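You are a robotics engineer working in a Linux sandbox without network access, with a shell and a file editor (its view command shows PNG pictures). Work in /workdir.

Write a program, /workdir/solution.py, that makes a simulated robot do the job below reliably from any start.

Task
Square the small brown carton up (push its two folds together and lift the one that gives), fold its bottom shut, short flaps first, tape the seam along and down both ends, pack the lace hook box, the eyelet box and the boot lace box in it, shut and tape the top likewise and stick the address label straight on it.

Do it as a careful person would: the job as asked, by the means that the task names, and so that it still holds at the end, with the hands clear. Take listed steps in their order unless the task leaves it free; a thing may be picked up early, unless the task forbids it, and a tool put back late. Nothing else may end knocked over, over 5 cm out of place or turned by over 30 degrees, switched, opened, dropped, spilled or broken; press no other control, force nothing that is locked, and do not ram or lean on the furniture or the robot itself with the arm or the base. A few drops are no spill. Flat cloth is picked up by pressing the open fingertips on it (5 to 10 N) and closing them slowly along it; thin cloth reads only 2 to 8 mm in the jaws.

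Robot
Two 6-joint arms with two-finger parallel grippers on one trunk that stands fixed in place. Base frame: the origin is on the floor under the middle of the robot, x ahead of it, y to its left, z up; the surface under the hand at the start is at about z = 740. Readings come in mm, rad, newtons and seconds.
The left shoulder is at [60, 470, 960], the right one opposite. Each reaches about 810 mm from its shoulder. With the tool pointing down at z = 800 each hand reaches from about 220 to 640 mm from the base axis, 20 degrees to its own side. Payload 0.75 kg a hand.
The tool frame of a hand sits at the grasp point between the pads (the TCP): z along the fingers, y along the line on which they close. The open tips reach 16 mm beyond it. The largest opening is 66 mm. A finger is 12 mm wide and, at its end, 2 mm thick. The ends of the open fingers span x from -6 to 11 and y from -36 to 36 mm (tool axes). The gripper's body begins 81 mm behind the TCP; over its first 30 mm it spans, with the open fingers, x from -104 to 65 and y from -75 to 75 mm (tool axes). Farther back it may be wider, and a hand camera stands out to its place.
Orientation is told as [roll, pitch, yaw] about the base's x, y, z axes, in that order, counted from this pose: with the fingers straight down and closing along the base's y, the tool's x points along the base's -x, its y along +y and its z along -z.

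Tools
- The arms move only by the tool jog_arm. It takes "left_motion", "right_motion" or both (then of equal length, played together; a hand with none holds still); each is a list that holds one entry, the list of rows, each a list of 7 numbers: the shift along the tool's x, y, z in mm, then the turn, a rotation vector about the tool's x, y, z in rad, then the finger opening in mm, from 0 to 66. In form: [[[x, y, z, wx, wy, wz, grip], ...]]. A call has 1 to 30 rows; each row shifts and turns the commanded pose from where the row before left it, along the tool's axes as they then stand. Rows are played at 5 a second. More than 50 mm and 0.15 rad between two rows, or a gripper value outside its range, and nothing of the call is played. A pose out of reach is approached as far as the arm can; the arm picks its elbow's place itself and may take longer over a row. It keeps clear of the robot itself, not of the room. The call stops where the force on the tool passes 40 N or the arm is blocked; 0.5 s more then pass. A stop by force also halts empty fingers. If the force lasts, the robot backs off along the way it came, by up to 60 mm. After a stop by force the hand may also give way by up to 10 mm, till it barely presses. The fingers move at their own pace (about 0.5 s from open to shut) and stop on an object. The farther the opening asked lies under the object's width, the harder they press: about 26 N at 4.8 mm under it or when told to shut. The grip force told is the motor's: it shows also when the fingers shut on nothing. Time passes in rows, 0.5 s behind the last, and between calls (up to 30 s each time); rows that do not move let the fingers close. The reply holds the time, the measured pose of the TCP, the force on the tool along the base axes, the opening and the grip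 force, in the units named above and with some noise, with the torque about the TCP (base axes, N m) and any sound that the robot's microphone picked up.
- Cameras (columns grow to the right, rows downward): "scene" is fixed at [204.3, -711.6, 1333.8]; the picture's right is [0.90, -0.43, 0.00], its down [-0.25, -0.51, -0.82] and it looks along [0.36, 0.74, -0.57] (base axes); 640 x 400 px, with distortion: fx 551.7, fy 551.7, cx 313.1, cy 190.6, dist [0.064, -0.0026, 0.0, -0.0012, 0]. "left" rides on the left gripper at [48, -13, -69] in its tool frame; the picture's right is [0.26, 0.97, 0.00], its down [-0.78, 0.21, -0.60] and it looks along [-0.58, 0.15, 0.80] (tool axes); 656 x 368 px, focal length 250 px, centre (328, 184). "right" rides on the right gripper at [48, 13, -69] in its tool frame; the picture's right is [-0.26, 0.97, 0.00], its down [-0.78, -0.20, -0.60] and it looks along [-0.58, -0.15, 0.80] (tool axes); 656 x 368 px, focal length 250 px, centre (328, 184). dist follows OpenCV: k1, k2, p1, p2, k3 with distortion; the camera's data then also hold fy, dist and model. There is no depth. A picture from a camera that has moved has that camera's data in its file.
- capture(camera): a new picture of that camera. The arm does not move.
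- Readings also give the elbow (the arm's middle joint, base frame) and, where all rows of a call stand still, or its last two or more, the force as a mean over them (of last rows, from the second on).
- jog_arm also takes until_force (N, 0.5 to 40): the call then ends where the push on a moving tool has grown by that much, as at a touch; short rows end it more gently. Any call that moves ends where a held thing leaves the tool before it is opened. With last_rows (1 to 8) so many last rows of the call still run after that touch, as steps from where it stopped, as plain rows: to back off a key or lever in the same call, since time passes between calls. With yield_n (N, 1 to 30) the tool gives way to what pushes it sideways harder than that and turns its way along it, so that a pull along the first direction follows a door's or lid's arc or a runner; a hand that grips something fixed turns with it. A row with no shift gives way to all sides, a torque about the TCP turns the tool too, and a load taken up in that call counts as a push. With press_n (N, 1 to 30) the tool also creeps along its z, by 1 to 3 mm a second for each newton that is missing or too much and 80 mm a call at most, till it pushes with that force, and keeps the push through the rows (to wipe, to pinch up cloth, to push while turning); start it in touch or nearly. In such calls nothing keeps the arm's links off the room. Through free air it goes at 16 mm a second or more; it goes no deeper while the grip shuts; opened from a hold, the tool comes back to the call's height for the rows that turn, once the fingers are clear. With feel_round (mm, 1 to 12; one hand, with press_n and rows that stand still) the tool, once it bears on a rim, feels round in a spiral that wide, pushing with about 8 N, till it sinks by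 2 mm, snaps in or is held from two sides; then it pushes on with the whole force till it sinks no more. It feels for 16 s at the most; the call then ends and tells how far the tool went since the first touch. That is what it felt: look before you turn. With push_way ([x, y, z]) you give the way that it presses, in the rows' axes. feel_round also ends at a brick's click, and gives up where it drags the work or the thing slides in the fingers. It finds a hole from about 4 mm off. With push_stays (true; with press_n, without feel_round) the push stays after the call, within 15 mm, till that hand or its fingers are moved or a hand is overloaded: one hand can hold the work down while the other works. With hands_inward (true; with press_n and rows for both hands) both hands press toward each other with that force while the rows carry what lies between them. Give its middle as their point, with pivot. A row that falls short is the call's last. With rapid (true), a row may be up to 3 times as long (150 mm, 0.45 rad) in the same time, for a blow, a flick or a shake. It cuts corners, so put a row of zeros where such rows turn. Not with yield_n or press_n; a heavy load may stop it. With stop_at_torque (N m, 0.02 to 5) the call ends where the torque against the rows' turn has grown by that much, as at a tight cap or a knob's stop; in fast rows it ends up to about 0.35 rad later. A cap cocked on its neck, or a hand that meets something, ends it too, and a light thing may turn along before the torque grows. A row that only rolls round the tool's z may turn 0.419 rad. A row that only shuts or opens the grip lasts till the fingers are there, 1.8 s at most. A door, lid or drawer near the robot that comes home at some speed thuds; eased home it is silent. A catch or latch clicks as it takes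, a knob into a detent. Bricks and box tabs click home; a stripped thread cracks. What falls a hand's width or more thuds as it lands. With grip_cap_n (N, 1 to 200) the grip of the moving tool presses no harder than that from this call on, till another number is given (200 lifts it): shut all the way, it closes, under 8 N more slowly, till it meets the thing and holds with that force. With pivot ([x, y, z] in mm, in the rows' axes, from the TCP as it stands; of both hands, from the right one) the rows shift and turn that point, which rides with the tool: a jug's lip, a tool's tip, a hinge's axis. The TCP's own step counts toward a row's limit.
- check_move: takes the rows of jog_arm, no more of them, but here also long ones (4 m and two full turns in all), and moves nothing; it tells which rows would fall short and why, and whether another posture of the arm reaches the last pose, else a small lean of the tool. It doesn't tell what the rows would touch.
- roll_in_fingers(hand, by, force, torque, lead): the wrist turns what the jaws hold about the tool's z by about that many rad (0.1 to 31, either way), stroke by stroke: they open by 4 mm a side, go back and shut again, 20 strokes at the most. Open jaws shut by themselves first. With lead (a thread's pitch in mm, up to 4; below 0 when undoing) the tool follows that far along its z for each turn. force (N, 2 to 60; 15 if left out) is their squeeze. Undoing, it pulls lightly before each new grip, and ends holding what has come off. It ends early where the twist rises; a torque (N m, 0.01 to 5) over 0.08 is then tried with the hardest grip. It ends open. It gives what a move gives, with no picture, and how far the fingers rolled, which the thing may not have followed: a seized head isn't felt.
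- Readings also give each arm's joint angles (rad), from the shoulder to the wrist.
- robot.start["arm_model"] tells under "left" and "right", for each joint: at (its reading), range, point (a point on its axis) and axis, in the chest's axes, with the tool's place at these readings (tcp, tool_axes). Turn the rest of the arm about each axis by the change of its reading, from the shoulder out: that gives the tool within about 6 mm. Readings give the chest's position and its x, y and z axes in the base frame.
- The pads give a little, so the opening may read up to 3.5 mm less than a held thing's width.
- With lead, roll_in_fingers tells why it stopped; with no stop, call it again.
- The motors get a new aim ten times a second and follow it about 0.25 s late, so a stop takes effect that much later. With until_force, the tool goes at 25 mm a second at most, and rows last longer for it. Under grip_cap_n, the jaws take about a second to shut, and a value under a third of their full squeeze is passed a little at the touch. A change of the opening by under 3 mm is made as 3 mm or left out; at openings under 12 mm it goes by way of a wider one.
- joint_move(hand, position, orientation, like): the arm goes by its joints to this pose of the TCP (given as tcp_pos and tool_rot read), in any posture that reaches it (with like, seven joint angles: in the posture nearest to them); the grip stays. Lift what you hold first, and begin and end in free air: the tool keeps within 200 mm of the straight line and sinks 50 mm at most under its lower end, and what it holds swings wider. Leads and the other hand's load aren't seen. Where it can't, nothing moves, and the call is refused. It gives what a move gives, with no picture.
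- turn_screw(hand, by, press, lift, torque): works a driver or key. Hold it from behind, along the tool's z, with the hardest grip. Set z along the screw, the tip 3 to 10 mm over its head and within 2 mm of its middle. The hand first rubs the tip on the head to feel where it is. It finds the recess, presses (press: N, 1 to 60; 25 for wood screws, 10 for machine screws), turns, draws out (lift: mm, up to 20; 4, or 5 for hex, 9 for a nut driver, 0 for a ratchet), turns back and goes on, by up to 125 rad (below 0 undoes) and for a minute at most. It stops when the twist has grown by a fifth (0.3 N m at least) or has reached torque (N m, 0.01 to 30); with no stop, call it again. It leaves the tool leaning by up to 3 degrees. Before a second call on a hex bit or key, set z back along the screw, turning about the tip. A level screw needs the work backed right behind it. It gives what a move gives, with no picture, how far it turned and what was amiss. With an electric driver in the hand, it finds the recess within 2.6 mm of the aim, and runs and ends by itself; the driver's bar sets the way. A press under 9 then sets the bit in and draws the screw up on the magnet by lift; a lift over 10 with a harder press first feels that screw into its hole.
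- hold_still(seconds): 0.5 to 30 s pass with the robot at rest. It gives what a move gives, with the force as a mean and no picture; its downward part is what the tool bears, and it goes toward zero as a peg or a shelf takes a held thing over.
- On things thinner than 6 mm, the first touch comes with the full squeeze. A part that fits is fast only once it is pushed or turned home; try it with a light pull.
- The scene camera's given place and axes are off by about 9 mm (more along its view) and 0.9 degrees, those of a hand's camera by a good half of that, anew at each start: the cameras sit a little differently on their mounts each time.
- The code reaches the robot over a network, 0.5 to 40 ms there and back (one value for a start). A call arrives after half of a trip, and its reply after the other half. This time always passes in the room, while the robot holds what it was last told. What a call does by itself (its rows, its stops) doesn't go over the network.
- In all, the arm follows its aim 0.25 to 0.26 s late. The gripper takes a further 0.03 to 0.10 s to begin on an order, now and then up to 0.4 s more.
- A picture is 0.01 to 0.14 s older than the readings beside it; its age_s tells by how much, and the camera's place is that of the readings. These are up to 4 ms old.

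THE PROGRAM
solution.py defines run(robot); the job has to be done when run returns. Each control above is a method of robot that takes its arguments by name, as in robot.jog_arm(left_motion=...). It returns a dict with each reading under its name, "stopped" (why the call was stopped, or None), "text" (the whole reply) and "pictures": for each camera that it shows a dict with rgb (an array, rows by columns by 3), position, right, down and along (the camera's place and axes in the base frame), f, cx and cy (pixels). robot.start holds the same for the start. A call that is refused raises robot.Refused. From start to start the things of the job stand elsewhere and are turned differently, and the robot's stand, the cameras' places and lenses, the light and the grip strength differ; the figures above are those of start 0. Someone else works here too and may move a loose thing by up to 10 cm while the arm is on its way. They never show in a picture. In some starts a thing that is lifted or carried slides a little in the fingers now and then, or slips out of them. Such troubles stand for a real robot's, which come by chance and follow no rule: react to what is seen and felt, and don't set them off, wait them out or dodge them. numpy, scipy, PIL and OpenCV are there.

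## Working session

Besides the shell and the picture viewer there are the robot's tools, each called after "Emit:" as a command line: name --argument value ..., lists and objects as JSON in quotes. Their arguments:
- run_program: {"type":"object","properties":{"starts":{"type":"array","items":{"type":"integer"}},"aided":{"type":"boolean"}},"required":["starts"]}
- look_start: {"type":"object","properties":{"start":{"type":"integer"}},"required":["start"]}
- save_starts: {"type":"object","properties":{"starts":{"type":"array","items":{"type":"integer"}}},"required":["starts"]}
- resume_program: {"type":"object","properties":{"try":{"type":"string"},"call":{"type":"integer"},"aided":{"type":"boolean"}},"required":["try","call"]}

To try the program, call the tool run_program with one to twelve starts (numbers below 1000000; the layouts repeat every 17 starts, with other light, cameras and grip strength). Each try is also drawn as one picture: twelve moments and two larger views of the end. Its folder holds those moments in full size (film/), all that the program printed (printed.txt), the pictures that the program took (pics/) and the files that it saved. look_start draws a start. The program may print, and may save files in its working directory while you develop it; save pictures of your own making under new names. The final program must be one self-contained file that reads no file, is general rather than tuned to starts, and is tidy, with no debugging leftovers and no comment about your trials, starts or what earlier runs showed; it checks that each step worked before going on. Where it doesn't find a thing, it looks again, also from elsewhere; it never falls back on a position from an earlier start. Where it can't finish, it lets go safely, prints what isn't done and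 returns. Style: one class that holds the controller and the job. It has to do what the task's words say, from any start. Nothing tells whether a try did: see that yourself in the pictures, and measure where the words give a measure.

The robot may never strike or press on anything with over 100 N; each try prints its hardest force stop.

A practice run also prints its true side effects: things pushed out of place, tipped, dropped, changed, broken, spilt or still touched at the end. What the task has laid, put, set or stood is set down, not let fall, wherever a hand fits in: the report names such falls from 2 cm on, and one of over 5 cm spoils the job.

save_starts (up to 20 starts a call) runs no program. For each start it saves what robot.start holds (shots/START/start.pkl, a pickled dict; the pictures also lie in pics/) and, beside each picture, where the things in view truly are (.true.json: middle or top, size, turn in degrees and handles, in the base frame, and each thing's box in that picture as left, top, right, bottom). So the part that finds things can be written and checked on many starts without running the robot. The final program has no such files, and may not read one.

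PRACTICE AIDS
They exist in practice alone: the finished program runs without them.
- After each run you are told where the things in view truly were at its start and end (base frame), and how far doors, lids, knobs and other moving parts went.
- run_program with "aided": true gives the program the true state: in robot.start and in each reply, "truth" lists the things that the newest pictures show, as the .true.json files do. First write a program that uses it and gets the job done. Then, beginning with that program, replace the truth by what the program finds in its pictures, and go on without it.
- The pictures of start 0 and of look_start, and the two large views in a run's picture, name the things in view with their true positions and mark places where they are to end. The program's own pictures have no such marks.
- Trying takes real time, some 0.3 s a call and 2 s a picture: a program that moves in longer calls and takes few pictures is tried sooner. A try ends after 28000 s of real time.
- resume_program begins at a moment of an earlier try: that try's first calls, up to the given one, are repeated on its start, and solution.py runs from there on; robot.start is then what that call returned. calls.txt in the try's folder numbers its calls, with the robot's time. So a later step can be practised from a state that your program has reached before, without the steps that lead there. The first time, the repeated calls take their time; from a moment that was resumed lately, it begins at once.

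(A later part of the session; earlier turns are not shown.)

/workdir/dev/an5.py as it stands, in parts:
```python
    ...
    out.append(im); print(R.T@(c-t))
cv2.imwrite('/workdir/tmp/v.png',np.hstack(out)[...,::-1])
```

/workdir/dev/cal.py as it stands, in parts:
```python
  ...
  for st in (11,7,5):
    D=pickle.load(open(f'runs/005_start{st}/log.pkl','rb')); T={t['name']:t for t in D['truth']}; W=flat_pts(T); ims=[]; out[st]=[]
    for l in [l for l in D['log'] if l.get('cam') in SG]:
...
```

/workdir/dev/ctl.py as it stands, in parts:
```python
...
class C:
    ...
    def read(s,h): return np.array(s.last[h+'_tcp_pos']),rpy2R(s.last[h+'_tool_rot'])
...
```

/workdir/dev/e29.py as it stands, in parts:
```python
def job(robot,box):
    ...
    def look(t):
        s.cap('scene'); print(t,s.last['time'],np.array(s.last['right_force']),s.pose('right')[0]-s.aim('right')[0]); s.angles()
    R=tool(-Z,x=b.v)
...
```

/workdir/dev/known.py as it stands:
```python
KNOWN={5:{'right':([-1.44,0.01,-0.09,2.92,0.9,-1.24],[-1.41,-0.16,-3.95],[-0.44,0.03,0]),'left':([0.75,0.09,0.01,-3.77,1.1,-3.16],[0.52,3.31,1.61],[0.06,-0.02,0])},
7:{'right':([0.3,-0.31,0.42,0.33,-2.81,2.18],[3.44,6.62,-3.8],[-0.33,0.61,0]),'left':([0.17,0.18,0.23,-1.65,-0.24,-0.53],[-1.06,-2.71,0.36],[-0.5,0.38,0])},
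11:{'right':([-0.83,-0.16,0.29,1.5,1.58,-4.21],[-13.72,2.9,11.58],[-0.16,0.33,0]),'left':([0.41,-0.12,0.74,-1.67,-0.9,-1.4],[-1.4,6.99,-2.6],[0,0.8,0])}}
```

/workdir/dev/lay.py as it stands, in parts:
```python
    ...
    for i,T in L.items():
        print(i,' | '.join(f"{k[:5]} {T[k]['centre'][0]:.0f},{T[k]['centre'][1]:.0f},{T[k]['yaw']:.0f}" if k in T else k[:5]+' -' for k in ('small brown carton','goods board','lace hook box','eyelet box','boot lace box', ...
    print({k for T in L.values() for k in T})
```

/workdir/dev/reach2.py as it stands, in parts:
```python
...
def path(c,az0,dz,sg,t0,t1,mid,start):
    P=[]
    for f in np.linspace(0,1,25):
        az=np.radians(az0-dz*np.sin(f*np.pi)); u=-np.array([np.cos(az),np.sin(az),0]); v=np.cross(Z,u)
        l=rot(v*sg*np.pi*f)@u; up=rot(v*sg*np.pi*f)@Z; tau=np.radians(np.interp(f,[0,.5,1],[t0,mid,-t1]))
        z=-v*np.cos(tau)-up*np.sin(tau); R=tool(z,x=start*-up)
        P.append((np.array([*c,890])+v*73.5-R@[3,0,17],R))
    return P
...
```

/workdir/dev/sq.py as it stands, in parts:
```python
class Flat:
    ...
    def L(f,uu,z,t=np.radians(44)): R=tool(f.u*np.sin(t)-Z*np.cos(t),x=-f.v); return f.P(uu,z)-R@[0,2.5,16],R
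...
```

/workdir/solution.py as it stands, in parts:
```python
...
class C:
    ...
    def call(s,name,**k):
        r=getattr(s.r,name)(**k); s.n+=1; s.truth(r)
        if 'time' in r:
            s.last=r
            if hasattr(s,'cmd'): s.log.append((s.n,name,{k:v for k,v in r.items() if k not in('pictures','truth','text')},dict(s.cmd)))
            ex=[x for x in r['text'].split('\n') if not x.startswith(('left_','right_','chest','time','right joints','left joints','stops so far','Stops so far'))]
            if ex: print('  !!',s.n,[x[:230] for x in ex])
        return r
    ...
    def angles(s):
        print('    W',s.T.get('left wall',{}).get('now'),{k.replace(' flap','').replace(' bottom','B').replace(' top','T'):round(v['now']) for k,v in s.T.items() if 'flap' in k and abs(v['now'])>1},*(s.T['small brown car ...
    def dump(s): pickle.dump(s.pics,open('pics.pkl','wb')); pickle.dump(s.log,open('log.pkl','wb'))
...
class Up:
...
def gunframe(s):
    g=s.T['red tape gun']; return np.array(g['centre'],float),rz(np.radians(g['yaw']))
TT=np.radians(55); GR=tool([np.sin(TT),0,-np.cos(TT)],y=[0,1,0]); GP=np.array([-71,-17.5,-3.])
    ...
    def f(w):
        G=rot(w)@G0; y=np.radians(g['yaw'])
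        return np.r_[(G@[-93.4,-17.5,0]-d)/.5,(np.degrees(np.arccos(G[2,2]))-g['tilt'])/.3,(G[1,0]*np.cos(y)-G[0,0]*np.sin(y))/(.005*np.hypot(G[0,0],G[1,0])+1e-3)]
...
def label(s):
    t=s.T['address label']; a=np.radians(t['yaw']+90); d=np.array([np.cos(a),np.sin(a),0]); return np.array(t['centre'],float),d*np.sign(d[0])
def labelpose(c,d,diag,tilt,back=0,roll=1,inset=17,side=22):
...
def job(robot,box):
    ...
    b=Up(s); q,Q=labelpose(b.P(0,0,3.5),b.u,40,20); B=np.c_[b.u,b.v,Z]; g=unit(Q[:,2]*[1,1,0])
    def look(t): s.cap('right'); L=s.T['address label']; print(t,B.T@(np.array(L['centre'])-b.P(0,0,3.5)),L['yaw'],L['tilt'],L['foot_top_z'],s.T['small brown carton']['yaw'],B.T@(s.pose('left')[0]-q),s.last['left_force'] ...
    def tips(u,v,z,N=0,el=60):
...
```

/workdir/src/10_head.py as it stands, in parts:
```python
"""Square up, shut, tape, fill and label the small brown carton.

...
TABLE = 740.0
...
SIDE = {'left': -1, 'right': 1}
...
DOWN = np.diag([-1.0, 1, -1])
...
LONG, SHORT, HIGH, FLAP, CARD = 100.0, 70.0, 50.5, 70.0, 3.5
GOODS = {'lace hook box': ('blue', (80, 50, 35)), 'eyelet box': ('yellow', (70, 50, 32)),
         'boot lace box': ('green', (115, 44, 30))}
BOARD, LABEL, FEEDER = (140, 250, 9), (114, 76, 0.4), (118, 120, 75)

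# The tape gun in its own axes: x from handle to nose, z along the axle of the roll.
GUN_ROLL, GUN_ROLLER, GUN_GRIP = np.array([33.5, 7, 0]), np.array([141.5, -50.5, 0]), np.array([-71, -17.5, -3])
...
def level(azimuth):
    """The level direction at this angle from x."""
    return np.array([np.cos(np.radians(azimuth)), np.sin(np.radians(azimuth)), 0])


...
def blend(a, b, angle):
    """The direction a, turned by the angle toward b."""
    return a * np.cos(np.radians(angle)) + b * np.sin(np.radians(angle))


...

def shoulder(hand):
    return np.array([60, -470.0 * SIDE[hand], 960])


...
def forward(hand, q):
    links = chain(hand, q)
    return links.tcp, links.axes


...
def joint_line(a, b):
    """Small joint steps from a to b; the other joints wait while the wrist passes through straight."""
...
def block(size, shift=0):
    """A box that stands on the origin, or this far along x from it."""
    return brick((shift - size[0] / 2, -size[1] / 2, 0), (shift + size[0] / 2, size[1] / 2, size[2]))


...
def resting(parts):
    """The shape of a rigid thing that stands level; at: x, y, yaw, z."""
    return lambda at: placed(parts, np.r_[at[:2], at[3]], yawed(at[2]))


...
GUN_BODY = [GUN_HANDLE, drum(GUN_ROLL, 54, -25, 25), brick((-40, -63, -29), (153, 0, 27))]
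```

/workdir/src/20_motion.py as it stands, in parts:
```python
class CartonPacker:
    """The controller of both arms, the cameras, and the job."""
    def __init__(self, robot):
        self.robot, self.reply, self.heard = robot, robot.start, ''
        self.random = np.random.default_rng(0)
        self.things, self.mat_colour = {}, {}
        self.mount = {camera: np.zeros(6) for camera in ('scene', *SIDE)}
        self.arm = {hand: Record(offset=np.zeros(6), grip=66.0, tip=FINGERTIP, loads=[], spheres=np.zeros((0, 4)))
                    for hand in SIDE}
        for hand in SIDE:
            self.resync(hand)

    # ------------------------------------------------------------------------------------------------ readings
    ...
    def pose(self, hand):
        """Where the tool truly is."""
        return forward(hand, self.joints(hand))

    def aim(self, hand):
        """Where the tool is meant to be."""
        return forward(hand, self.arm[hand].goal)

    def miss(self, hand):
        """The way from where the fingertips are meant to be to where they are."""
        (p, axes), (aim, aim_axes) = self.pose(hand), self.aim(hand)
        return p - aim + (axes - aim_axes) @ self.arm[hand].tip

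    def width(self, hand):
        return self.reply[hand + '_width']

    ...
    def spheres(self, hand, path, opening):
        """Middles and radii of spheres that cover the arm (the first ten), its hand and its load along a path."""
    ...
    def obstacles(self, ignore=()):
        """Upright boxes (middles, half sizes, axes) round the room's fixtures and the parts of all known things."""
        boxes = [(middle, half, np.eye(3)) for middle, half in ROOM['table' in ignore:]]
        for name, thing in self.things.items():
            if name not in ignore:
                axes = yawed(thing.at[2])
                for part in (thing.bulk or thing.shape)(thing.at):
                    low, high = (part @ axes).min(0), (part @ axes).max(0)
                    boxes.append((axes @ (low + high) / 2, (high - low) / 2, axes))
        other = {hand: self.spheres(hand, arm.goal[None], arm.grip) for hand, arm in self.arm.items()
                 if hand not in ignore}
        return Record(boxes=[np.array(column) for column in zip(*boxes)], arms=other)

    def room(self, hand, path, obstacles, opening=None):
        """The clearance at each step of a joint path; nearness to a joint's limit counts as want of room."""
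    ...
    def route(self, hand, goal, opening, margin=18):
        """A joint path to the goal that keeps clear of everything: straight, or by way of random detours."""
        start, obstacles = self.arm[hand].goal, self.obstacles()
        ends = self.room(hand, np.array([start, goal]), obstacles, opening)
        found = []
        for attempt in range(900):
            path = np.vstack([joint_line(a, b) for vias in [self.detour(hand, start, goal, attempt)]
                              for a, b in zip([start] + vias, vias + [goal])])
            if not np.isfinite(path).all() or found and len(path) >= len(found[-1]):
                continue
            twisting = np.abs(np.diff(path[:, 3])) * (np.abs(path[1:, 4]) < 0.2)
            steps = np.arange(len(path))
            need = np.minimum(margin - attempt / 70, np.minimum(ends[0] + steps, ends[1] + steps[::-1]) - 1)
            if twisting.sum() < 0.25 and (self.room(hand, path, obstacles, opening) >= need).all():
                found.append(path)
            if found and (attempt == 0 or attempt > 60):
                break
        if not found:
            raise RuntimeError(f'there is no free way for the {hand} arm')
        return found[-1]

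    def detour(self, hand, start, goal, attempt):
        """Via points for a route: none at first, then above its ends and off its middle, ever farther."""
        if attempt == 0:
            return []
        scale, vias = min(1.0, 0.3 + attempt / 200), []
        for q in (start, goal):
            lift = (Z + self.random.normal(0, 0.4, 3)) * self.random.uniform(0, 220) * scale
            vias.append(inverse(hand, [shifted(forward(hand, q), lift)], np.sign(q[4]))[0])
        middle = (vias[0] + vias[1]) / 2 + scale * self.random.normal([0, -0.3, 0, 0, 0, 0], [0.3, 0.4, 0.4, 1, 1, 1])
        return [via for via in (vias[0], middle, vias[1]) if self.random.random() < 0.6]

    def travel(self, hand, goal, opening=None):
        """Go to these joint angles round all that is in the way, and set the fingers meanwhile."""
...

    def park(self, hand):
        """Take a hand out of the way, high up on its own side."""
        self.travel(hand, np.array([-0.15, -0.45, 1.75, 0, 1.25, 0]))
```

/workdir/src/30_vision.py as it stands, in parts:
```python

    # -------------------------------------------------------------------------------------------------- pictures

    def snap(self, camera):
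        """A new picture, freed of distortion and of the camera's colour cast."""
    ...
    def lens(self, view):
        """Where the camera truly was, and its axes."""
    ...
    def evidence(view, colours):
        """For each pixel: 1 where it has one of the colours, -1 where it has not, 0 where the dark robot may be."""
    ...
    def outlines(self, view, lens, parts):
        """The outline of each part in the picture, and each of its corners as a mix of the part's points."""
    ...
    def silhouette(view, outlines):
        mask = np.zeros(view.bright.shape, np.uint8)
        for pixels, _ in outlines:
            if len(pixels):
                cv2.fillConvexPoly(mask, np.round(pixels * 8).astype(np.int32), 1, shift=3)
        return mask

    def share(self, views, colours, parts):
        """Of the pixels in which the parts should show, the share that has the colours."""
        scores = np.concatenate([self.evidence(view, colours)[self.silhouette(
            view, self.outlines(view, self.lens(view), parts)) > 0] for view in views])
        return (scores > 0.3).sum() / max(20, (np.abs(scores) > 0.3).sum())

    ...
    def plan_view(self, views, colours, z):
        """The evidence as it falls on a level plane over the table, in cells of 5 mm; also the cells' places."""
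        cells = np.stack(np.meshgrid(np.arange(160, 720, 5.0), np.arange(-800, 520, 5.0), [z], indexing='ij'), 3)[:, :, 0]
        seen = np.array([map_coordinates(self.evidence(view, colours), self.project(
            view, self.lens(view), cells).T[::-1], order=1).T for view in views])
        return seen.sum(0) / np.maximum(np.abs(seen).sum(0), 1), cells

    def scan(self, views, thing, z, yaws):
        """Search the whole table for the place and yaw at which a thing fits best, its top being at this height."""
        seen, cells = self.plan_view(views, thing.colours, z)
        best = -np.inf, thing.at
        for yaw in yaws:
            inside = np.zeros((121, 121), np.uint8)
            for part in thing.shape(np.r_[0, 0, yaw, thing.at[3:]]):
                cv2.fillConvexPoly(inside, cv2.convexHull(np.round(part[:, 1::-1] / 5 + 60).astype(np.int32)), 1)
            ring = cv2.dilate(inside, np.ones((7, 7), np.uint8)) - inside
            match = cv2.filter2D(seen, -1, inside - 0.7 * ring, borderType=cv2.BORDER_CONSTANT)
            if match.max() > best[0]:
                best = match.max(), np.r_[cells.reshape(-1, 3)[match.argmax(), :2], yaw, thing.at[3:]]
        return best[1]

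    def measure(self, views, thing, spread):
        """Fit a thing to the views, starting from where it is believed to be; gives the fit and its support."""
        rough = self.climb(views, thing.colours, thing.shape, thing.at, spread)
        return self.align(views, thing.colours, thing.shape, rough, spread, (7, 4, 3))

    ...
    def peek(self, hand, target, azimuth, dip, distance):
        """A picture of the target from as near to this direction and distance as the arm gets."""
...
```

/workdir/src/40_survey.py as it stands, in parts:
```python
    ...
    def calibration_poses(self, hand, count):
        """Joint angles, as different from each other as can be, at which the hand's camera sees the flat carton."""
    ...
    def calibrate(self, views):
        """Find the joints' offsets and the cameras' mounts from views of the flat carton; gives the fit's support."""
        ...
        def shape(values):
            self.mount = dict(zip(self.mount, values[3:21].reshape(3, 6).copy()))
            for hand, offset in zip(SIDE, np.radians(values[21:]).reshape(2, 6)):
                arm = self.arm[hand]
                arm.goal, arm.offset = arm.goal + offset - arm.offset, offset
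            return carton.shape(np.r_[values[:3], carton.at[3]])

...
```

```bash
cd /workdir; cat > dev/off.py <<'E'
import pickle,glob,time,sys,numpy as np,cv2
np.set_printoptions(precision=1,suppress=True,linewidth=220)
src=''.join(open(f).read() for f in sorted(glob.glob('/workdir/src/[1-8]*.py')))
exec(compile(src,'SRC','exec'),globals())
class Replay:
    class Refused(Exception): pass
    def __init__(s,start): s.start=start
    def capture(s,camera): return s.next
def replay(s,reply):
    s.robot.next=reply; return s.snap(next(iter(reply['pictures'])))
def overlay(s,view,rgb,parts,colours=None,reach=3):
    im=rgb.copy(); o=s.outlines(view,s.lens(view),parts); m=s.silhouette(view,o)
    if colours: 
        e=s.evidence(view,colours); im=(im*0.7+np.stack([np.clip(e,0,1),0*e,np.clip(-e,0,1)],2)*60).astype(np.uint8)
    im[(m-cv2.erode(m,np.ones((3,3),np.uint8)))>0]=(255,255,0); return im
def sheet(ims,c=3,out='/workdir/tmp/v.png',k=1):
    h=max(i.shape[0] for i in ims); w=max(i.shape[1] for i in ims); W=np.zeros((h*((len(ims)+c-1)//c),w*c,3),np.uint8)
    for j,i in enumerate(ims): W[j//c*h:j//c*h+i.shape[0],j%c*w:j%c*w+i.shape[1]]=i
    cv2.imwrite(out,cv2.resize(W[...,::-1],None,fx=k,fy=k,interpolation=cv2.INTER_AREA))
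E
cat > dev/t2.py <<'E'
exec(open('/workdir/dev/off.py').read()); exec(open('/workdir/dev/known.py').read())
for st in (11,7,5):
    D=pickle.load(open(f'runs/005_start{st}/log.pkl','rb')); L=[l for l in D['log'] if l.get('cam')]; T={t['name']:t for t in D['truth']}['small brown carton']
    for sub in (0,1):
        s=CartonPacker(Replay(L[0]['last'])); U=[L[0]]+L[1+sub:45:2]
        V=[replay(s,{**l['last'],'pictures':{l['cam']:l['pic']}}) for l in U]
        s.things['carton']=c=Record(colours=('card',),shape=lying_carton,bulk=None,at=np.array([0,0,0,2.]))
        t=time.time(); c.at=s.scan(V[:1],c,750,range(-180,0,5)); a=c.at.copy(); c.at,sup=s.measure(V[:1],c,[15,15,5,0]); b=c.at.copy(); t1=time.time()
        sup2=s.calibrate(V); print(st,T['centre'][:2],T['yaw'],a,b,round(sup,2),'->',c.at,round(sup2,2),round(t1-t,1),round(time.time()-t1,1))
        for h in SIDE: print('   ',h,np.degrees(s.arm[h].offset),s.mount[h],'known',KNOWN[st][h][0],KNOWN[st][h][1])
        print('    scene',s.mount['scene'])
    if st==11: sheet([overlay(s,v,l['pic']['rgb'],c.shape(c.at),c.colours) for v,l in list(zip(V,U))[::2]])
E
python3 dev/t2.py
```

```text
11 [418.0, -100.0] -90.0 [ 410. -105.  -90.    2.] [ 407.4 -102.   -89.6    2. ] 0.92 -> [ 413.4 -101.3  -90.4    2. ] 0.92 0.2 5.2
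    left [ 0.8  0.   0.7 -1.7 -0.9 -1.2] [ 1.7  5.9 -2.8 -0.1  0.4  0. ] known [0.41, -0.12, 0.74, -1.67, -0.9, -1.4] [-1.4, 6.99, -2.6]
    right [-0.8  0.1  0.1  1.5  1.7 -4.2] [-14.2   1.7   9.5  -0.3   0.5  -0.2] known [-0.83, -0.16, 0.29, 1.5, 1.58, -4.21] [-13.72, 2.9, 11.58]
    scene [ 2.  -2.2 -4.4  0.5  0.3 -0.7]
11 [418.0, -100.0] -90.0 [ 410. -105.  -90.    2.] [ 407.4 -102.   -89.6    2. ] 0.92 -> [ 414.9 -102.   -90.5    2. ] 0.92 0.2 5.3
    left [ 0.8  0.1  0.6 -1.7 -1.  -1.4] [ 0.2  7.1 -3.7 -0.   0.7  0. ] known [0.41, -0.12, 0.74, -1.67, -0.9, -1.4] [-1.4, 6.99, -2.6]
    right [-1.  -0.4  0.5  1.5  1.5 -4.1] [-14.1   3.7  12.5  -0.    0.4  -0.2] known [-0.83, -0.16, 0.29, 1.5, 1.58, -4.21] [-13.72, 2.9, 11.58]
    scene [ 2.7 -2.6 -4.6  0.4  0.3 -0.7]
7 [440.0, -61.0] -93.0 [430. -65. -95.   2.] [425.2 -60.5 -93.4   2. ] 0.85 -> [442.7 -55.8 -92.6   2. ] 0.94 0.2 5.6
    left [-0.2  0.3  0.1 -1.6 -0.2 -0.7] [-1.3 -2.4  0.3 -0.5  0.4  0. ] known [0.17, 0.18, 0.23, -1.65, -0.24, -0.53] [-1.06, -2.71, 0.36]
    right [ 0.6  0.2  0.1  0.2 -2.7  2. ] [ 3.3  7.5 -5.6 -0.2  0.6  0.1] known [0.3, -0.31, 0.42, 0.33, -2.81, 2.18] [3.44, 6.62, -3.8]
    scene [ 12.9   9.8 -14.    0.   -0.8   0.2]
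7 [440.0, -61.0] -93.0 [430. -65. -95.   2.] [425.2 -60.5 -93.4   2. ] 0.85 -> [441.2 -55.8 -92.7   2. ] 0.94 0.2 5.1
    left [-0.   0.3  0.2 -1.6 -0.2 -0.5] [-0.4 -3.5  0.2 -0.6  0.3 -0. ] known [0.17, 0.18, 0.23, -1.65, -0.24, -0.53] [-1.06, -2.71, 0.36]
    right [ 0.6 -0.2  0.4  0.4 -2.9  2. ] [ 3.6  7.5 -4.2 -0.1  0.7  0.1] known [0.3, -0.31, 0.42, 0.33, -2.81, 2.18] [3.44, 6.62, -3.8]
    scene [ 12.1   9.8 -13.9   0.1  -0.7   0.2]
5 [405.0, -157.0] -93.0 [ 385. -165.  -90.    2.] [ 391.7 -164.   -92.5    2. ] 0.9 -> [ 401.6 -154.1  -92.9    2. ] 0.93 0.2 5.1
    left [ 1.1  0.4 -0.2 -3.8  1.  -2.9] [ 1.7  2.7  3.4  0.1 -0.1  0.1] known [0.75, 0.09, 0.01, -3.77, 1.1, -3.16] [0.52, 3.31, 1.61]
    right [-0.7  0.1 -0.2  2.9  1.  -1.5] [-0.3 -0.  -2.3 -0.4 -0.2 -0. ] known [-1.44, 0.01, -0.09, 2.92, 0.9, -1.24] [-1.41, -0.16, -3.95]
    scene [ 6.5  3.8 -6.3  0.7 -0.1 -0.2]
5 [405.0, -157.0] -93.0 [ 385. -165.  -90.    2.] [ 391.7 -164.   -92.5    2. ] 0.9 -> [ 401.5 -154.3  -93.1    2. ] 0.95 0.2 5.1
    left [ 1.2  0.3  0.1 -3.6  0.7 -3.3] [ 2.4  3.   4.4 -0.1 -0.2  0.1] known [0.75, 0.09, 0.01, -3.77, 1.1, -3.16] [0.52, 3.31, 1.61]
    right [-0.9  0.1 -0.2  2.9  0.9 -1.2] [-2.5 -0.8 -3.8 -0.5  0.2 -0.1] known [-1.44, 0.01, -0.09, 2.92, 0.9, -1.24] [-1.41, -0.16, -3.95]
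    scene [ 4.5  4.2 -5.9  0.7 -0.1 -0.3]
```

View /workdir/tmp/v.png

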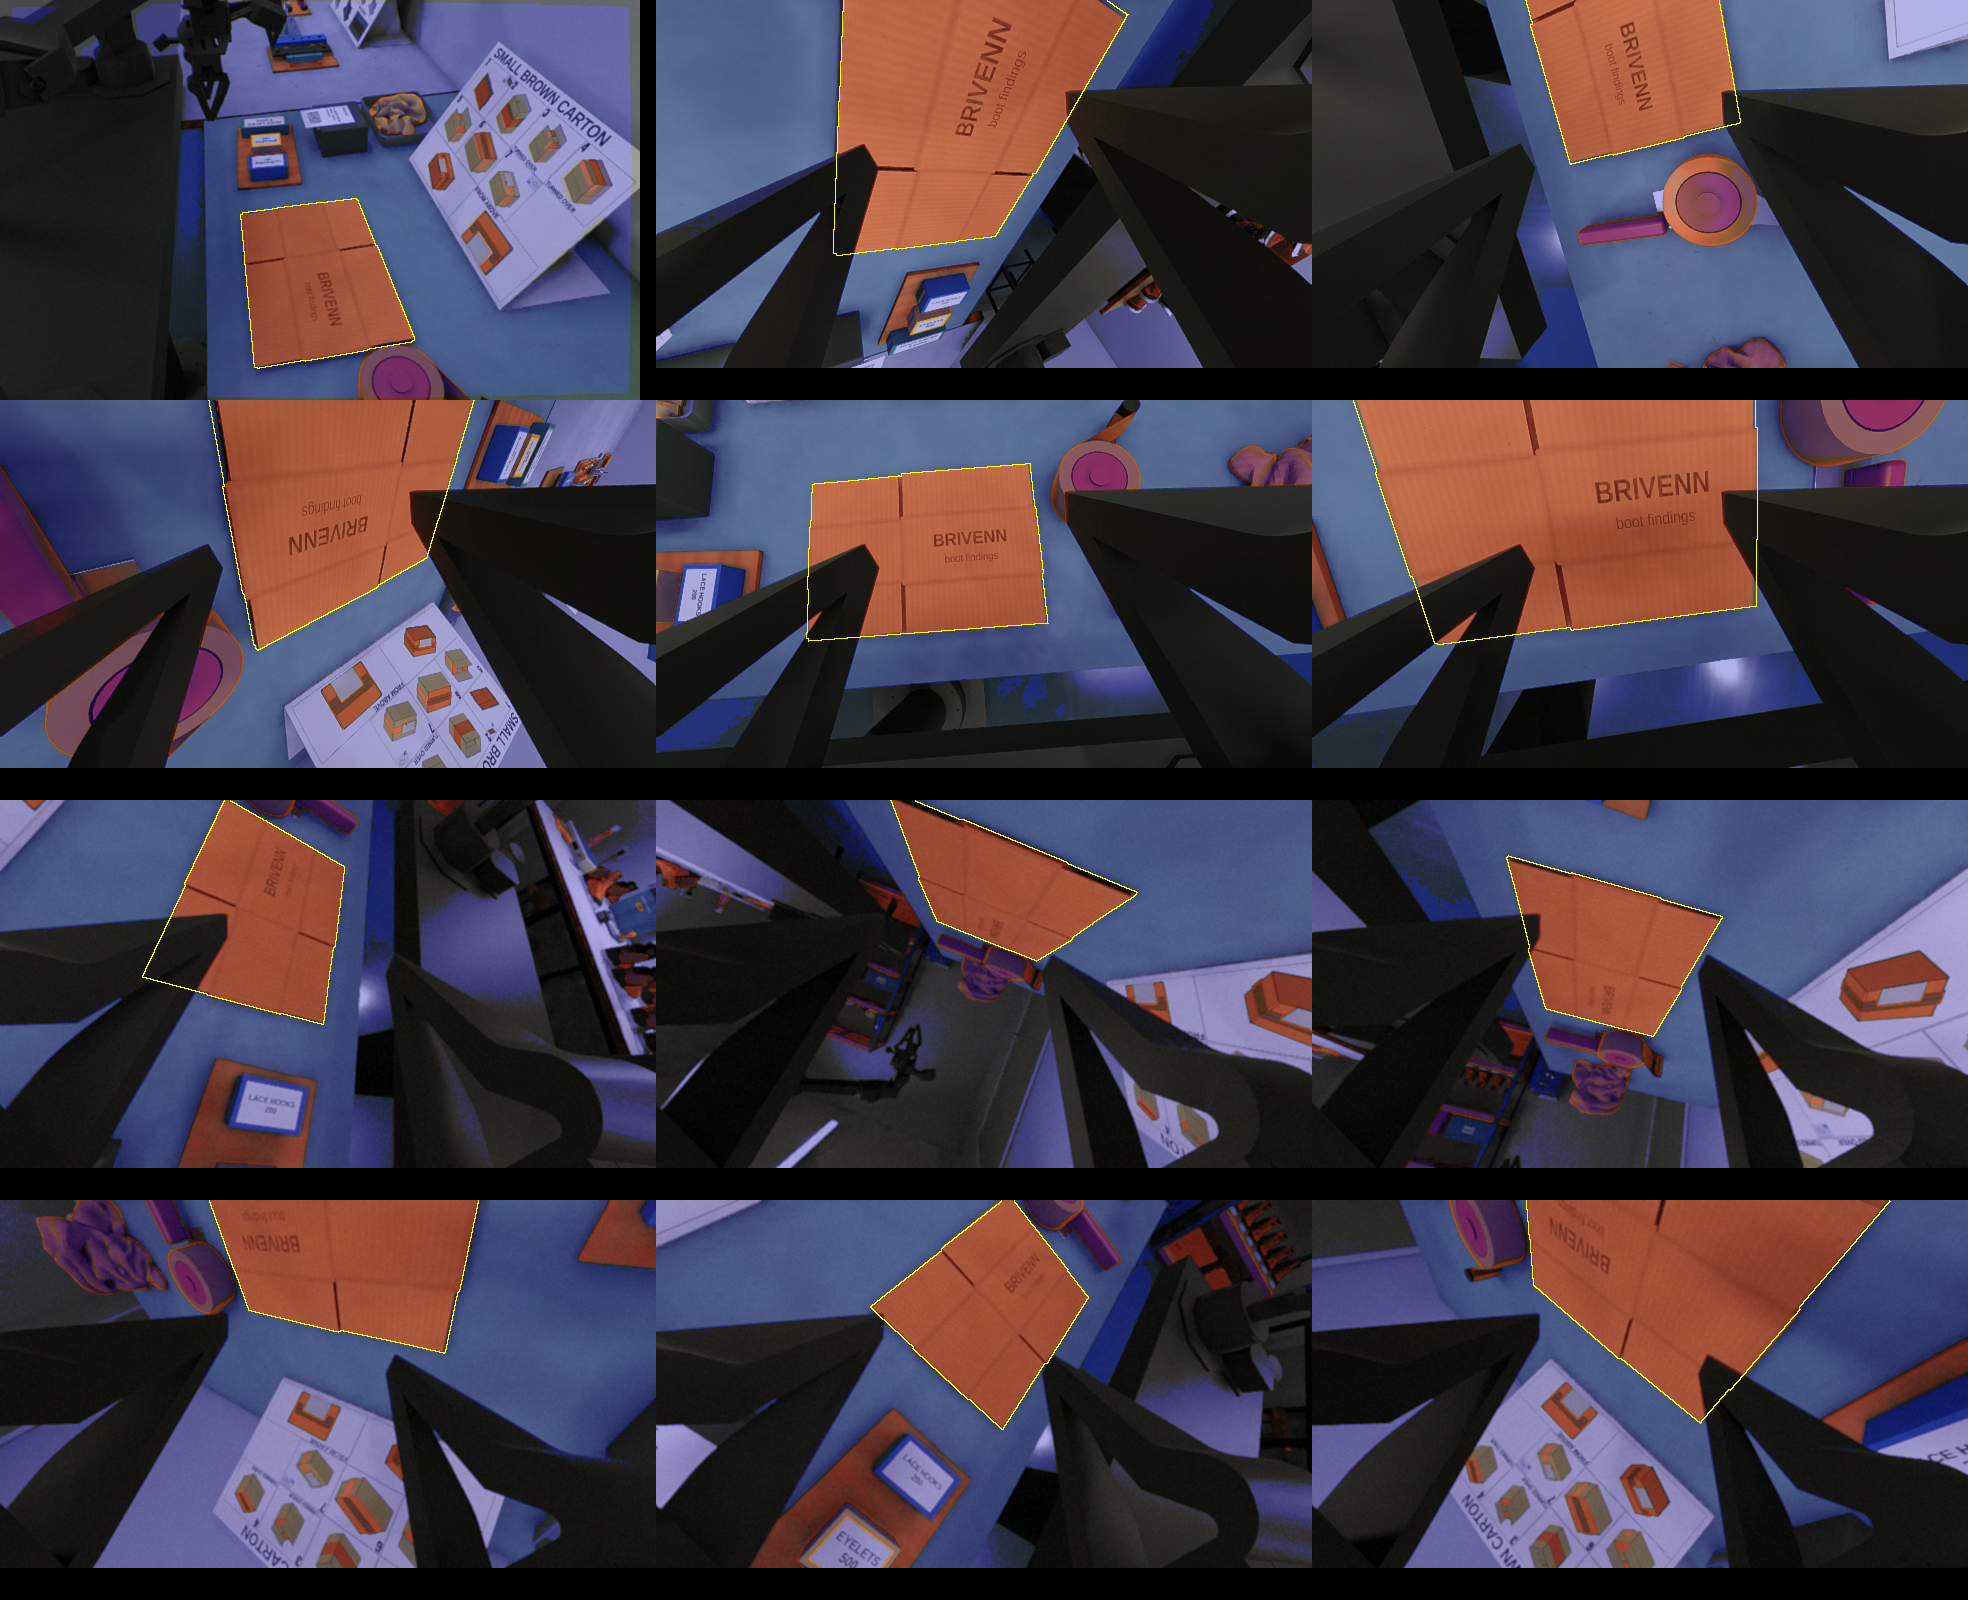

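```bash
cd /workdir/src && python3 - <<'E'
import re
p='20_motion.py'; s=open(p).read()
s=s[:s.index('    def park(self, hand):')]+'''    def park(self, hand):
        """Take a hand out of the way, high up on its own side and out of the scene camera's line of sight."""
        spots = np.array([[waist, lean, elbow, 0, 1.2, 0] for waist in (0, -0.4, -0.8)
                          for lean, elbow in ((-0.45, 1.9), (-1.0, 2.4))])
        sight = np.linspace(self.robot.start['pictures']['scene']['position'], (400, -150, 820), 20)
        off_sight = np.linalg.norm(self.spheres(hand, spots, 66)[0][:, 3:, None] - sight, axis=3).min((1, 2))
        merit = np.minimum(off_sight, 170) + 10 * np.minimum(self.room(hand, spots, self.obstacles()), 30)
        self.travel(hand, spots[merit.argmax()])
'''
open(p,'w').write(s)
p='30_vision.py'; s=open(p).read()
s=s.replace('''        seen, cells = self.plan_view(views, thing.colours, z)
''','''        seen, cells = self.plan_view(views, thing.colours, z)
        seen += self.plan_view(views, thing.colours[:1], z)[0]
''')
open(p,'w').write(s)
E
cat >> 40_survey.py <<'E'

    def overview(self, hand, spread=0):
        """Pictures of a hand's half of the table, taken from a little elsewhere if a spread is given."""
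        side, views = SIDE[hand], []
        for x, y, azimuth in ((330, 130, 0), (520, 130, 0)) if hand == 'left' else ((330, -430, 0), (510, -430, 0)):
            target = np.r_[[x, y] + self.random.normal(0, spread, 2), TABLE + 30]
            views.append(self.peek(hand, target, azimuth + side * self.random.normal(15, spread), 68, 340))
        return views

    def find(self, name, views, hand, top, yaws, spread):
        """Search the table for a thing; if these views do not show it well, look again from elsewhere."""
        thing = self.things.pop(name)
        for attempt in range(4):
            thing.at = self.scan(views, thing, top, yaws)
            thing.at, support = self.measure(views, thing, spread)
            if support > 0.55 and self.share(views, thing.colours, thing.shape(thing.at)) > 0.6:
                self.things[name] = thing
                return thing
            views = self.overview(hand, 40) + (self.overview(other(hand), 40) if attempt else [])
        raise RuntimeError(f'the {name} was not found')

    def add(self, name, colours, shape, at, bulk=None):
        self.things[name] = Record(colours=colours, shape=shape, at=np.array(at, float), bulk=bulk)

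    def survey(self):
        """Calibrate on the flat carton, then find everything else."""
        self.add('unknown', (), resting([block((520, 1400, 85))]), (450, -100, 0, TABLE))
        for hand in SIDE:
            self.park(hand)
        for _ in range(3):
            views = [self.snap('scene')]
            self.add('carton', ('card',), lying_carton, (0, 0, 0, 2))
            carton = self.find('carton', views, 'right', TABLE + 10, range(-175, 0, 5), (15, 15, 5, 0))
            for hand in SIDE:
                for q in self.calibration_poses(hand, 11):
                    self.travel(hand, q)
                    views.append(self.snap(hand))
                self.park(hand)
            views.append(self.snap('scene'))
            before, after = (self.measure([view], carton, (30, 30, 8, 0))[0] for view in (views[0], views[-1]))
            if np.abs(before - after).max() < 4 and self.calibrate(views[:-1]) > 0.7:
                break
        else:
            raise RuntimeError('the cameras could not be calibrated')
        left, right = self.overview('left'), self.overview('right')
        for name, (colour, size) in GOODS.items():
            self.add(name, (colour, 'white'), resting([block(size)]), (0, 0, 0, TABLE + BOARD[2]))
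            self.find(name, left + views[-1:], 'left', TABLE + 35, range(-90, 90, 10), (12, 12, 10, 0))
        self.add('board', ('card',), resting([block(BOARD)]), (*self.things['eyelet box'].at[:3], TABLE))
        self.things['board'].at = self.measure(left, self.things['board'], (15, 15, 5, 0))[0]
        self.add('label', ('white',), resting([block(LABEL)]), (0, 0, 0, TABLE + FEEDER[2]),
                 resting([block(LABEL), block(FEEDER, 25) - Z * FEEDER[2]]))
        self.find('label', left + views[-1:], 'left', TABLE + FEEDER[2], range(-90, 90, 10), (12, 12, 10, 0))
        self.add('tape gun', ('red', 'amber'), resting(GUN_BODY[:2]), (0, 0, 0, TABLE + 29), resting(GUN_BODY))
        self.find('tape gun', right + views[-1:], 'right', TABLE + 48, range(-180, 180, 10), (12, 12, 8, 0))
        del self.things['unknown']
E
python3 - <<'E'
p='/workdir/src/10_head.py'; s=open(p).read()
s=s.replace('''def shoulder(hand):''','''def other(hand):
    return 'left' if hand == 'right' else 'right'


def shoulder(hand):''')
open(p,'w').write(s)
p='/workdir/src/20_motion.py'; s=open(p).read()
s=s.replace("other = {hand: self.spheres(hand, arm.goal[None], arm.grip) for hand, arm in self.arm.items()\n                 if hand not in ignore}","arms = {hand: self.spheres(hand, arm.goal[None], arm.grip) for hand, arm in self.arm.items()\n                if hand not in ignore}").replace("arms=other)","arms=arms)")
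open(p,'w').write(s)
E
cat > /workdir/dev/harness.py <<'E'


# ======================================================================== dev harness
import pickle, time, traceback, marshal, types, glob, os, json
np.set_printoptions(precision=1, suppress=True, linewidth=220)
class Dev(CartonPacker):
    def __init__(s, robot):
        s.n = 0; s.T = {}; s.shots = []; s.out = open('log.txt', 'w', buffering=1); s.t0 = time.time()
        super().__init__(robot); s.take(robot.start)
    def log(s, *a): print(f"[{s.n} {s.reply['time']:.0f}s]", *a, file=s.out)
    def take(s, r):
        s.fresh = {t['name'].replace('small brown carton ', ''): t for t in r.get('truth', [])}; s.T.update(s.fresh)
    def call(s, control, **k):
        s.n += 1
        r = super().call(control, **k); s.take(r)
        ex = [x for x in r['text'].split('\n') if not x.startswith(('left_', 'right_', 'chest', 'time', 'right joints', 'left joints', 'stops so far', 'Stops so far'))]
        if ex and control != 'capture': s.log('  !!', control, [x[:200] for x in ex], np.array(r['left_force']), np.array(r['right_force']))
        return r
    def snap(s, camera):
        v = super().snap(camera); r = s.reply; v.index = len(s.shots)
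        s.shots.append(dict(n=s.n, cam=camera, reply={k: x for k, x in r.items() if k not in ('pictures', 'truth')}, T=dict(s.T), fresh=list(s.fresh),
            pic={k: x for k, x in r['pictures'][camera].items() if k != 'rgb'}, mount=dict(s.mount), off={h: s.arm[h].offset for h in SIDE},
            things={k: t.at.copy() for k, t in s.things.items()}, stage=getattr(s, 'stage', '')))
        return v
    def name_of(s, thing): return next((k for k, t in s.things.items() if t is thing), str(thing.colours))
    def measure(s, views, thing, spread):
        at, sup = super().measure(views, thing, spread)
        s.log('  measure', s.name_of(thing), [v.index for v in views], 'from', thing.at, 'to', at, f'sup {sup:.2f}', s.true_of(thing)); return at, sup
    def true_of(s, thing):
        k = {'card': 'small brown carton', 'blue': 'lace hook box', 'yellow': 'eyelet box', 'green': 'boot lace box', 'white': 'address label', 'red': 'red tape gun'}[thing.colours[0]]
        if s.name_of(thing) == 'board': k = 'goods board'
        t = s.T.get(k)
        if not t: return ''
        if k == 'small brown carton' and 'left wall' in s.T:
            W = s.T['left wall']['now']; fl = {k.replace(' flap', '').replace(' bottom', 'B').replace(' top', 'T'): round(v['now']) for k, v in s.T.items() if 'flap' in k and abs(v['now']) > 2}
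            c = np.array(t['centre'], float)
            if c[2] > 770:
                sg = 1 if c[2] > 830 else -1; u = level(t['yaw']); v = np.cross(Z, u) * sg; c = c + v * 1.75 + blend(u, v, W) * 70
            return f"TRUE {c} {t['yaw']} tilt {t['tilt']} W {W} {fl}"
        return f"TRUE {t['centre']} {t['yaw']} tilt {t['tilt']}"
    def calibrate(s, views):
        sup = super().calibrate(views); s.log('calibrate', f'{sup:.2f}', s.things['carton'].at, s.true_of(s.things['carton']), {h: np.degrees(a.offset) for h, a in s.arm.items()}, s.mount); return sup
    def choose(s, hand, options, *a, **k):
        t = time.time(); b = super().choose(hand, options, *a, **k)
        if b.room < 5 or getattr(b, 'choice', 0) is not None: s.log('  choose', hand, getattr(b, 'choice', None), f'room {b.room:.0f}', np.degrees(getattr(b, 'start', 0)).round(), f'{time.time() - t:.1f}s')
        return b
    def err(s, h, tag=''):
        s.log('  ', tag, h, 'at', s.pose(h)[0], 'miss', s.miss(h), 'F', np.array(s.reply[h + '_force']), 'w', s.width(h))
    def save(s, name):
        import copy
        d = {k: v for k, v in s.__dict__.items() if k not in ('robot', 'reply', 'shots', 'out', 't0')}
        d['things'] = {k: (t.colours, t.at, {a: b for a, b in vars(t).items() if a not in ('colours', 'at', 'shape', 'bulk')}, pack_fn(t.shape), pack_fn(t.bulk)) for k, t in s.things.items()}
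        d['start'] = {k: v for k, v in s.robot.start.items() if k != 'truth'} if not hasattr(s, 'start') else s.start
        pickle.dump(d, open(name + '.pkl', 'wb')); s.log('SAVED', name, 'call', s.n)
    def load(s, path):
        d = pickle.load(open(path, 'rb')); T = dict(s.T)
        d['things'] = {k: Record(colours=c, at=at, shape=unpack_fn(a), bulk=unpack_fn(b), **rest) for k, (c, at, rest, a, b) in d['things'].items()}
        s.__dict__.update(d); s.T.update(T)
    def dump(s): pickle.dump(s.shots, open('shots.pkl', 'wb'))
def pack_fn(f):
    if f is None: return None
    return f.__closure__[0].cell_contents if f.__closure__ else f.__name__
def unpack_fn(x): return None if x is None else globals()[x] if isinstance(x, str) else resting(x)
def run(robot):
    s = Dev(robot)
    try: job(s)
    except Exception: s.log('EXC', traceback.format_exc()[-1500:]); print('EXC', traceback.format_exc()[-200:])
    finally: s.log('END real', round(time.time() - s.t0)); s.dump()
E
cat > /workdir/dev/b.sh <<'E'
#!/bin/bash
# build a dev solution: src + harness + job file
cd /workdir; cat src/[1-8]*.py dev/harness.py "$@" > solution.py; python3 -c "import ast;ast.parse(open('solution.py').read())"
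E
chmod +x /workdir/dev/b.sh; cd /workdir; sed -i "s/self.robot.start\['pictures'\]\['scene'\]\['position'\]/self.scene_place/" src/20_motion.py
python3 - <<'E'
p='/workdir/src/20_motion.py'; s=open(p).read()
s=s.replace("        self.things, self.mat_colour = {}, {}\n","        self.things, self.mat_colour = {}, {}\n        self.scene_place = None\n")
open(p,'w').write(s)
p='/workdir/src/40_survey.py'; s=open(p).read()
s=s.replace("""        for hand in SIDE:
            self.park(hand)
        for _""","""        self.scene_place = self.snap('scene').place[0]
        for hand in SIDE:
            self.park(hand)
        for _""")
open(p,'w').write(s)
E
cat > dev/j1.py <<'E'
def job(s):
    s.survey(); s.save('survey')
    s.log({k:(t.get('centre'),t.get('yaw'),t.get('size')) for k,t in s.T.items() if 'flap' not in k and 'wall' not in k})
E
dev/b.sh dev/j1.py
cat > dev/mock.py <<'E'
# kinematic stand-in for the robot: follows rows exactly, pictures are not real
import pickle,sys,os,numpy as np
os.makedirs('/workdir/tmp/mock',exist_ok=True); os.chdir('/workdir/tmp/mock')
exec(compile(open('/workdir/solution.py').read(),'/workdir/solution.py','exec'),globals())
sys.path.insert(0,'/workdir/dev'); from lay import L
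class Robot:
    class Refused(Exception): pass
    def __init__(r,i): r.start=pickle.load(open(f'/workdir/shots/{i}/start.pkl','rb')); r.t=0
class Mock(Dev):
    def call(s,control,**k):
        s.n+=1; r=dict(s.reply); r['time']+=0.5+0.2*max([len(v[0]) for a,v in k.items() if a.endswith('motion')]+[0])+k.get('seconds',0)
        for h,a in s.arm.items():
            p,R=forward(h,a.goal); r[h+'_tcp_pos']=p; r[h+'_tool_rot']=Rotation.from_matrix(R@DOWN).as_euler('xyz'); r[h+'_joint angles']=np.insert(a.goal,2,0); r[h+'_width']=a.grip
        s.reply=r; return r
E
cat > dev/t3.py <<'E'
exec(open('/workdir/dev/mock.py').read())
for i in (0,3,9):
    s=Mock(Robot(i)); s.scene_place=s.robot.start['pictures']['scene']['position']; s.snap=lambda c:None; t=time.time()
    s.add('unknown', (), resting([block((520, 1400, 85))]), (450, -100, 0, TABLE)); T=L[i]['small brown carton']
    s.add('carton', ('card',), lying_carton, (*T['centre'][:2], T['yaw'], 2))
    for h in SIDE: s.park(h); print(s.arm[h].goal)
    for h in SIDE:
        for q in s.calibration_poses(h,11): s.travel(h,q); i or print(h,np.degrees(q).round(),s.aim(h)[0],s.reply['time'])
        s.park(h)
    s.overview('left'); print(s.aim('left')[0]); s.overview('right'); print(s.aim('right')[0],s.reply['time'],time.time()-t)
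E
python3 dev/t3.py
```

```text
[ 0.  -0.5  1.9  0.   1.2  0. ]
[ 0.  -1.   2.4  0.   1.2  0. ]
left [ 64.  12. 118. -43.  24.  52.] [309.2  91.6 879.5] 11.7
left [ 59.  45.  46.  -2.  80. 168.] [369.4 -29.1 928.9] 19.3
left [ 72.   5. 128.  91. -37. 161.] [308.4 108.9 943.3] 24.6
left [ 78.  45.  47. 136. -88. 141.] [309.  -45.2 973.1] 28.900000000000002
left [ 76.  51.  46. 144. -74. -87.] [315.7 -91.3 906.8] 35.400000000000006
left [  57.    4.  104.  159.  -48. -153.] [348.5 116.9 992.5] 38.7
left [  70.   47.   52.  -25.   78. -160.] [336.6 -33.2 894.7] 49.7
left [  77.    2.  132. -104.   24. -112.] [234.7  68.5 939.7] 54.0
left [  45.   15.   93. -157.  -36.  -24.] [411.6  57.4 982.2] 57.9
left [  19.   38.   57. -134.  -98. -143.] [474.7 174.6 995.9] 61.6
left [  47.   32.   72. -165.  -61.  158.] [407.3  34.1 925.1] 70.39999999999999
right [  63.    6.  135. -104.   24.  -99.] [ 316.6 -143.3  887.4] 85.69999999999999
right [  68.   43.   42.  -43.   93. -133.] [ 397.   -14.7 1022.2] 90.6Traceback (most recent call last):
  File "/workdir/dev/t3.py", line 8, in <module>
    for q in s.calibration_poses(h,11): s.travel(h,q); i or print(h,np.degrees(q).round(),s.aim(h)[0],s.reply['time'])
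                                        ~~~~~~~~^^^^^
  File "/workdir/solution.py", line 526, in travel
    path = self.route(hand, goal, max(arm.grip, opening or 0))
  File "/workdir/solution.py", line 497, in route
    path = np.vstack([joint_line(a, b) for vias in [self.detour(hand, start, goal, attempt)]
                      ~~~~~~~~~~^^^^^^
  File "/workdir/solution.py", line 193, in joint_line
    at = np.linspace(0, along[-1], int(along[-1]) + 2)[1:]
                                   ~~~^^^^^^^^^^^
ValueError: cannot convert float NaN to integer
```

```bash
cd /workdir; python3 - <<'E'
p='/workdir/src/20_motion.py'; s=open(p).read()
s=s.replace("if self.random.random() < 0.6]","if self.random.random() < 0.6 and np.isfinite(via).all()]")
s=s.replace("""            path = np.vstack([joint_line(a, b) for vias in [self.detour(hand, start, goal, attempt)]
                              for a, b in zip([start] + vias, vias + [goal])])
            if not np.isfinite(path).all() or found and len(path) >= len(found[-1]):
                continue
""","""            if found and (attempt == 1 or attempt > 60):
                break
            vias = self.detour(hand, start, goal, attempt)
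            path = np.vstack([joint_line(a, b) for a, b in zip([start] + vias, vias + [goal])])
            if found and len(path) >= len(found[-1]):
                continue
""").replace("""            if found and (attempt == 0 or attempt > 60):
                break
        if not found""","""        if not found""")
open(p,'w').write(s)
E
dev/b.sh dev/j1.py; python3 dev/t3.py | tail -22
```

```text
left [  47.   32.   72. -165.  -61.  158.] [407.3  34.1 925.1] 70.39999999999999
right [  63.    6.  135. -104.   24.  -99.] [ 316.6 -143.3  887.4] 85.69999999999999
right [  68.   43.   42.  -43.   93. -133.] [ 397.   -14.7 1022.2] 90.6
right [-18.  46.  63.  49. 108.  12.] [ 525.1 -474.9  927.9] 104.5
right [ 54.  46.  45. -16.  88. 169.] [432.6 -46.9 925.2] 110.8
right [  30.   42.   59. -156.  -81.   99.] [ 485.6 -133.9  904.8] 121.0
right [ -40.   -4.  139. -130.  -82.  161.] [ 295.2 -470.2  940.5] 125.3
right [ 77. -21. 150. 109. -59. 162.] [ 267.6 -285.1  963.9] 133.10000000000002
right [ 61.  49.  51. 136. -94. 130.] [436.3 -79.6 917.8] 138.20000000000002
right [  56.  -22.  143.  150.  -37. -116.] [ 266.9 -266.2  935.4] 147.00000000000003
right [  62.   48.   48.  161.  -94. -124.] [364.2 -34.4 900.8] 151.90000000000003
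right [ -21.   -4.  129. -126.  -74. -126.] [ 363.1 -421.1  969.4] 165.80000000000004
[ 452.3  161.6 1020.7]
[ 442.3 -461.6 1020.7] 184.60000000000008 2.705989360809326
[ 0.  -0.5  1.9  0.   1.2  0. ]
[-0.8 -1.   2.4  0.   1.2  0. ]
[ 452.3  161.6 1020.7]
[ 442.3 -461.6 1020.7] 185.00000000000006 2.1715087890625
[ 0.  -0.5  1.9  0.   1.2  0. ]
[-0.8 -1.   2.4  0.   1.2  0. ]
[ 452.3  161.6 1020.7]
[ 442.3 -461.6 1020.7] 182.60000000000005 1.9913289546966553
```

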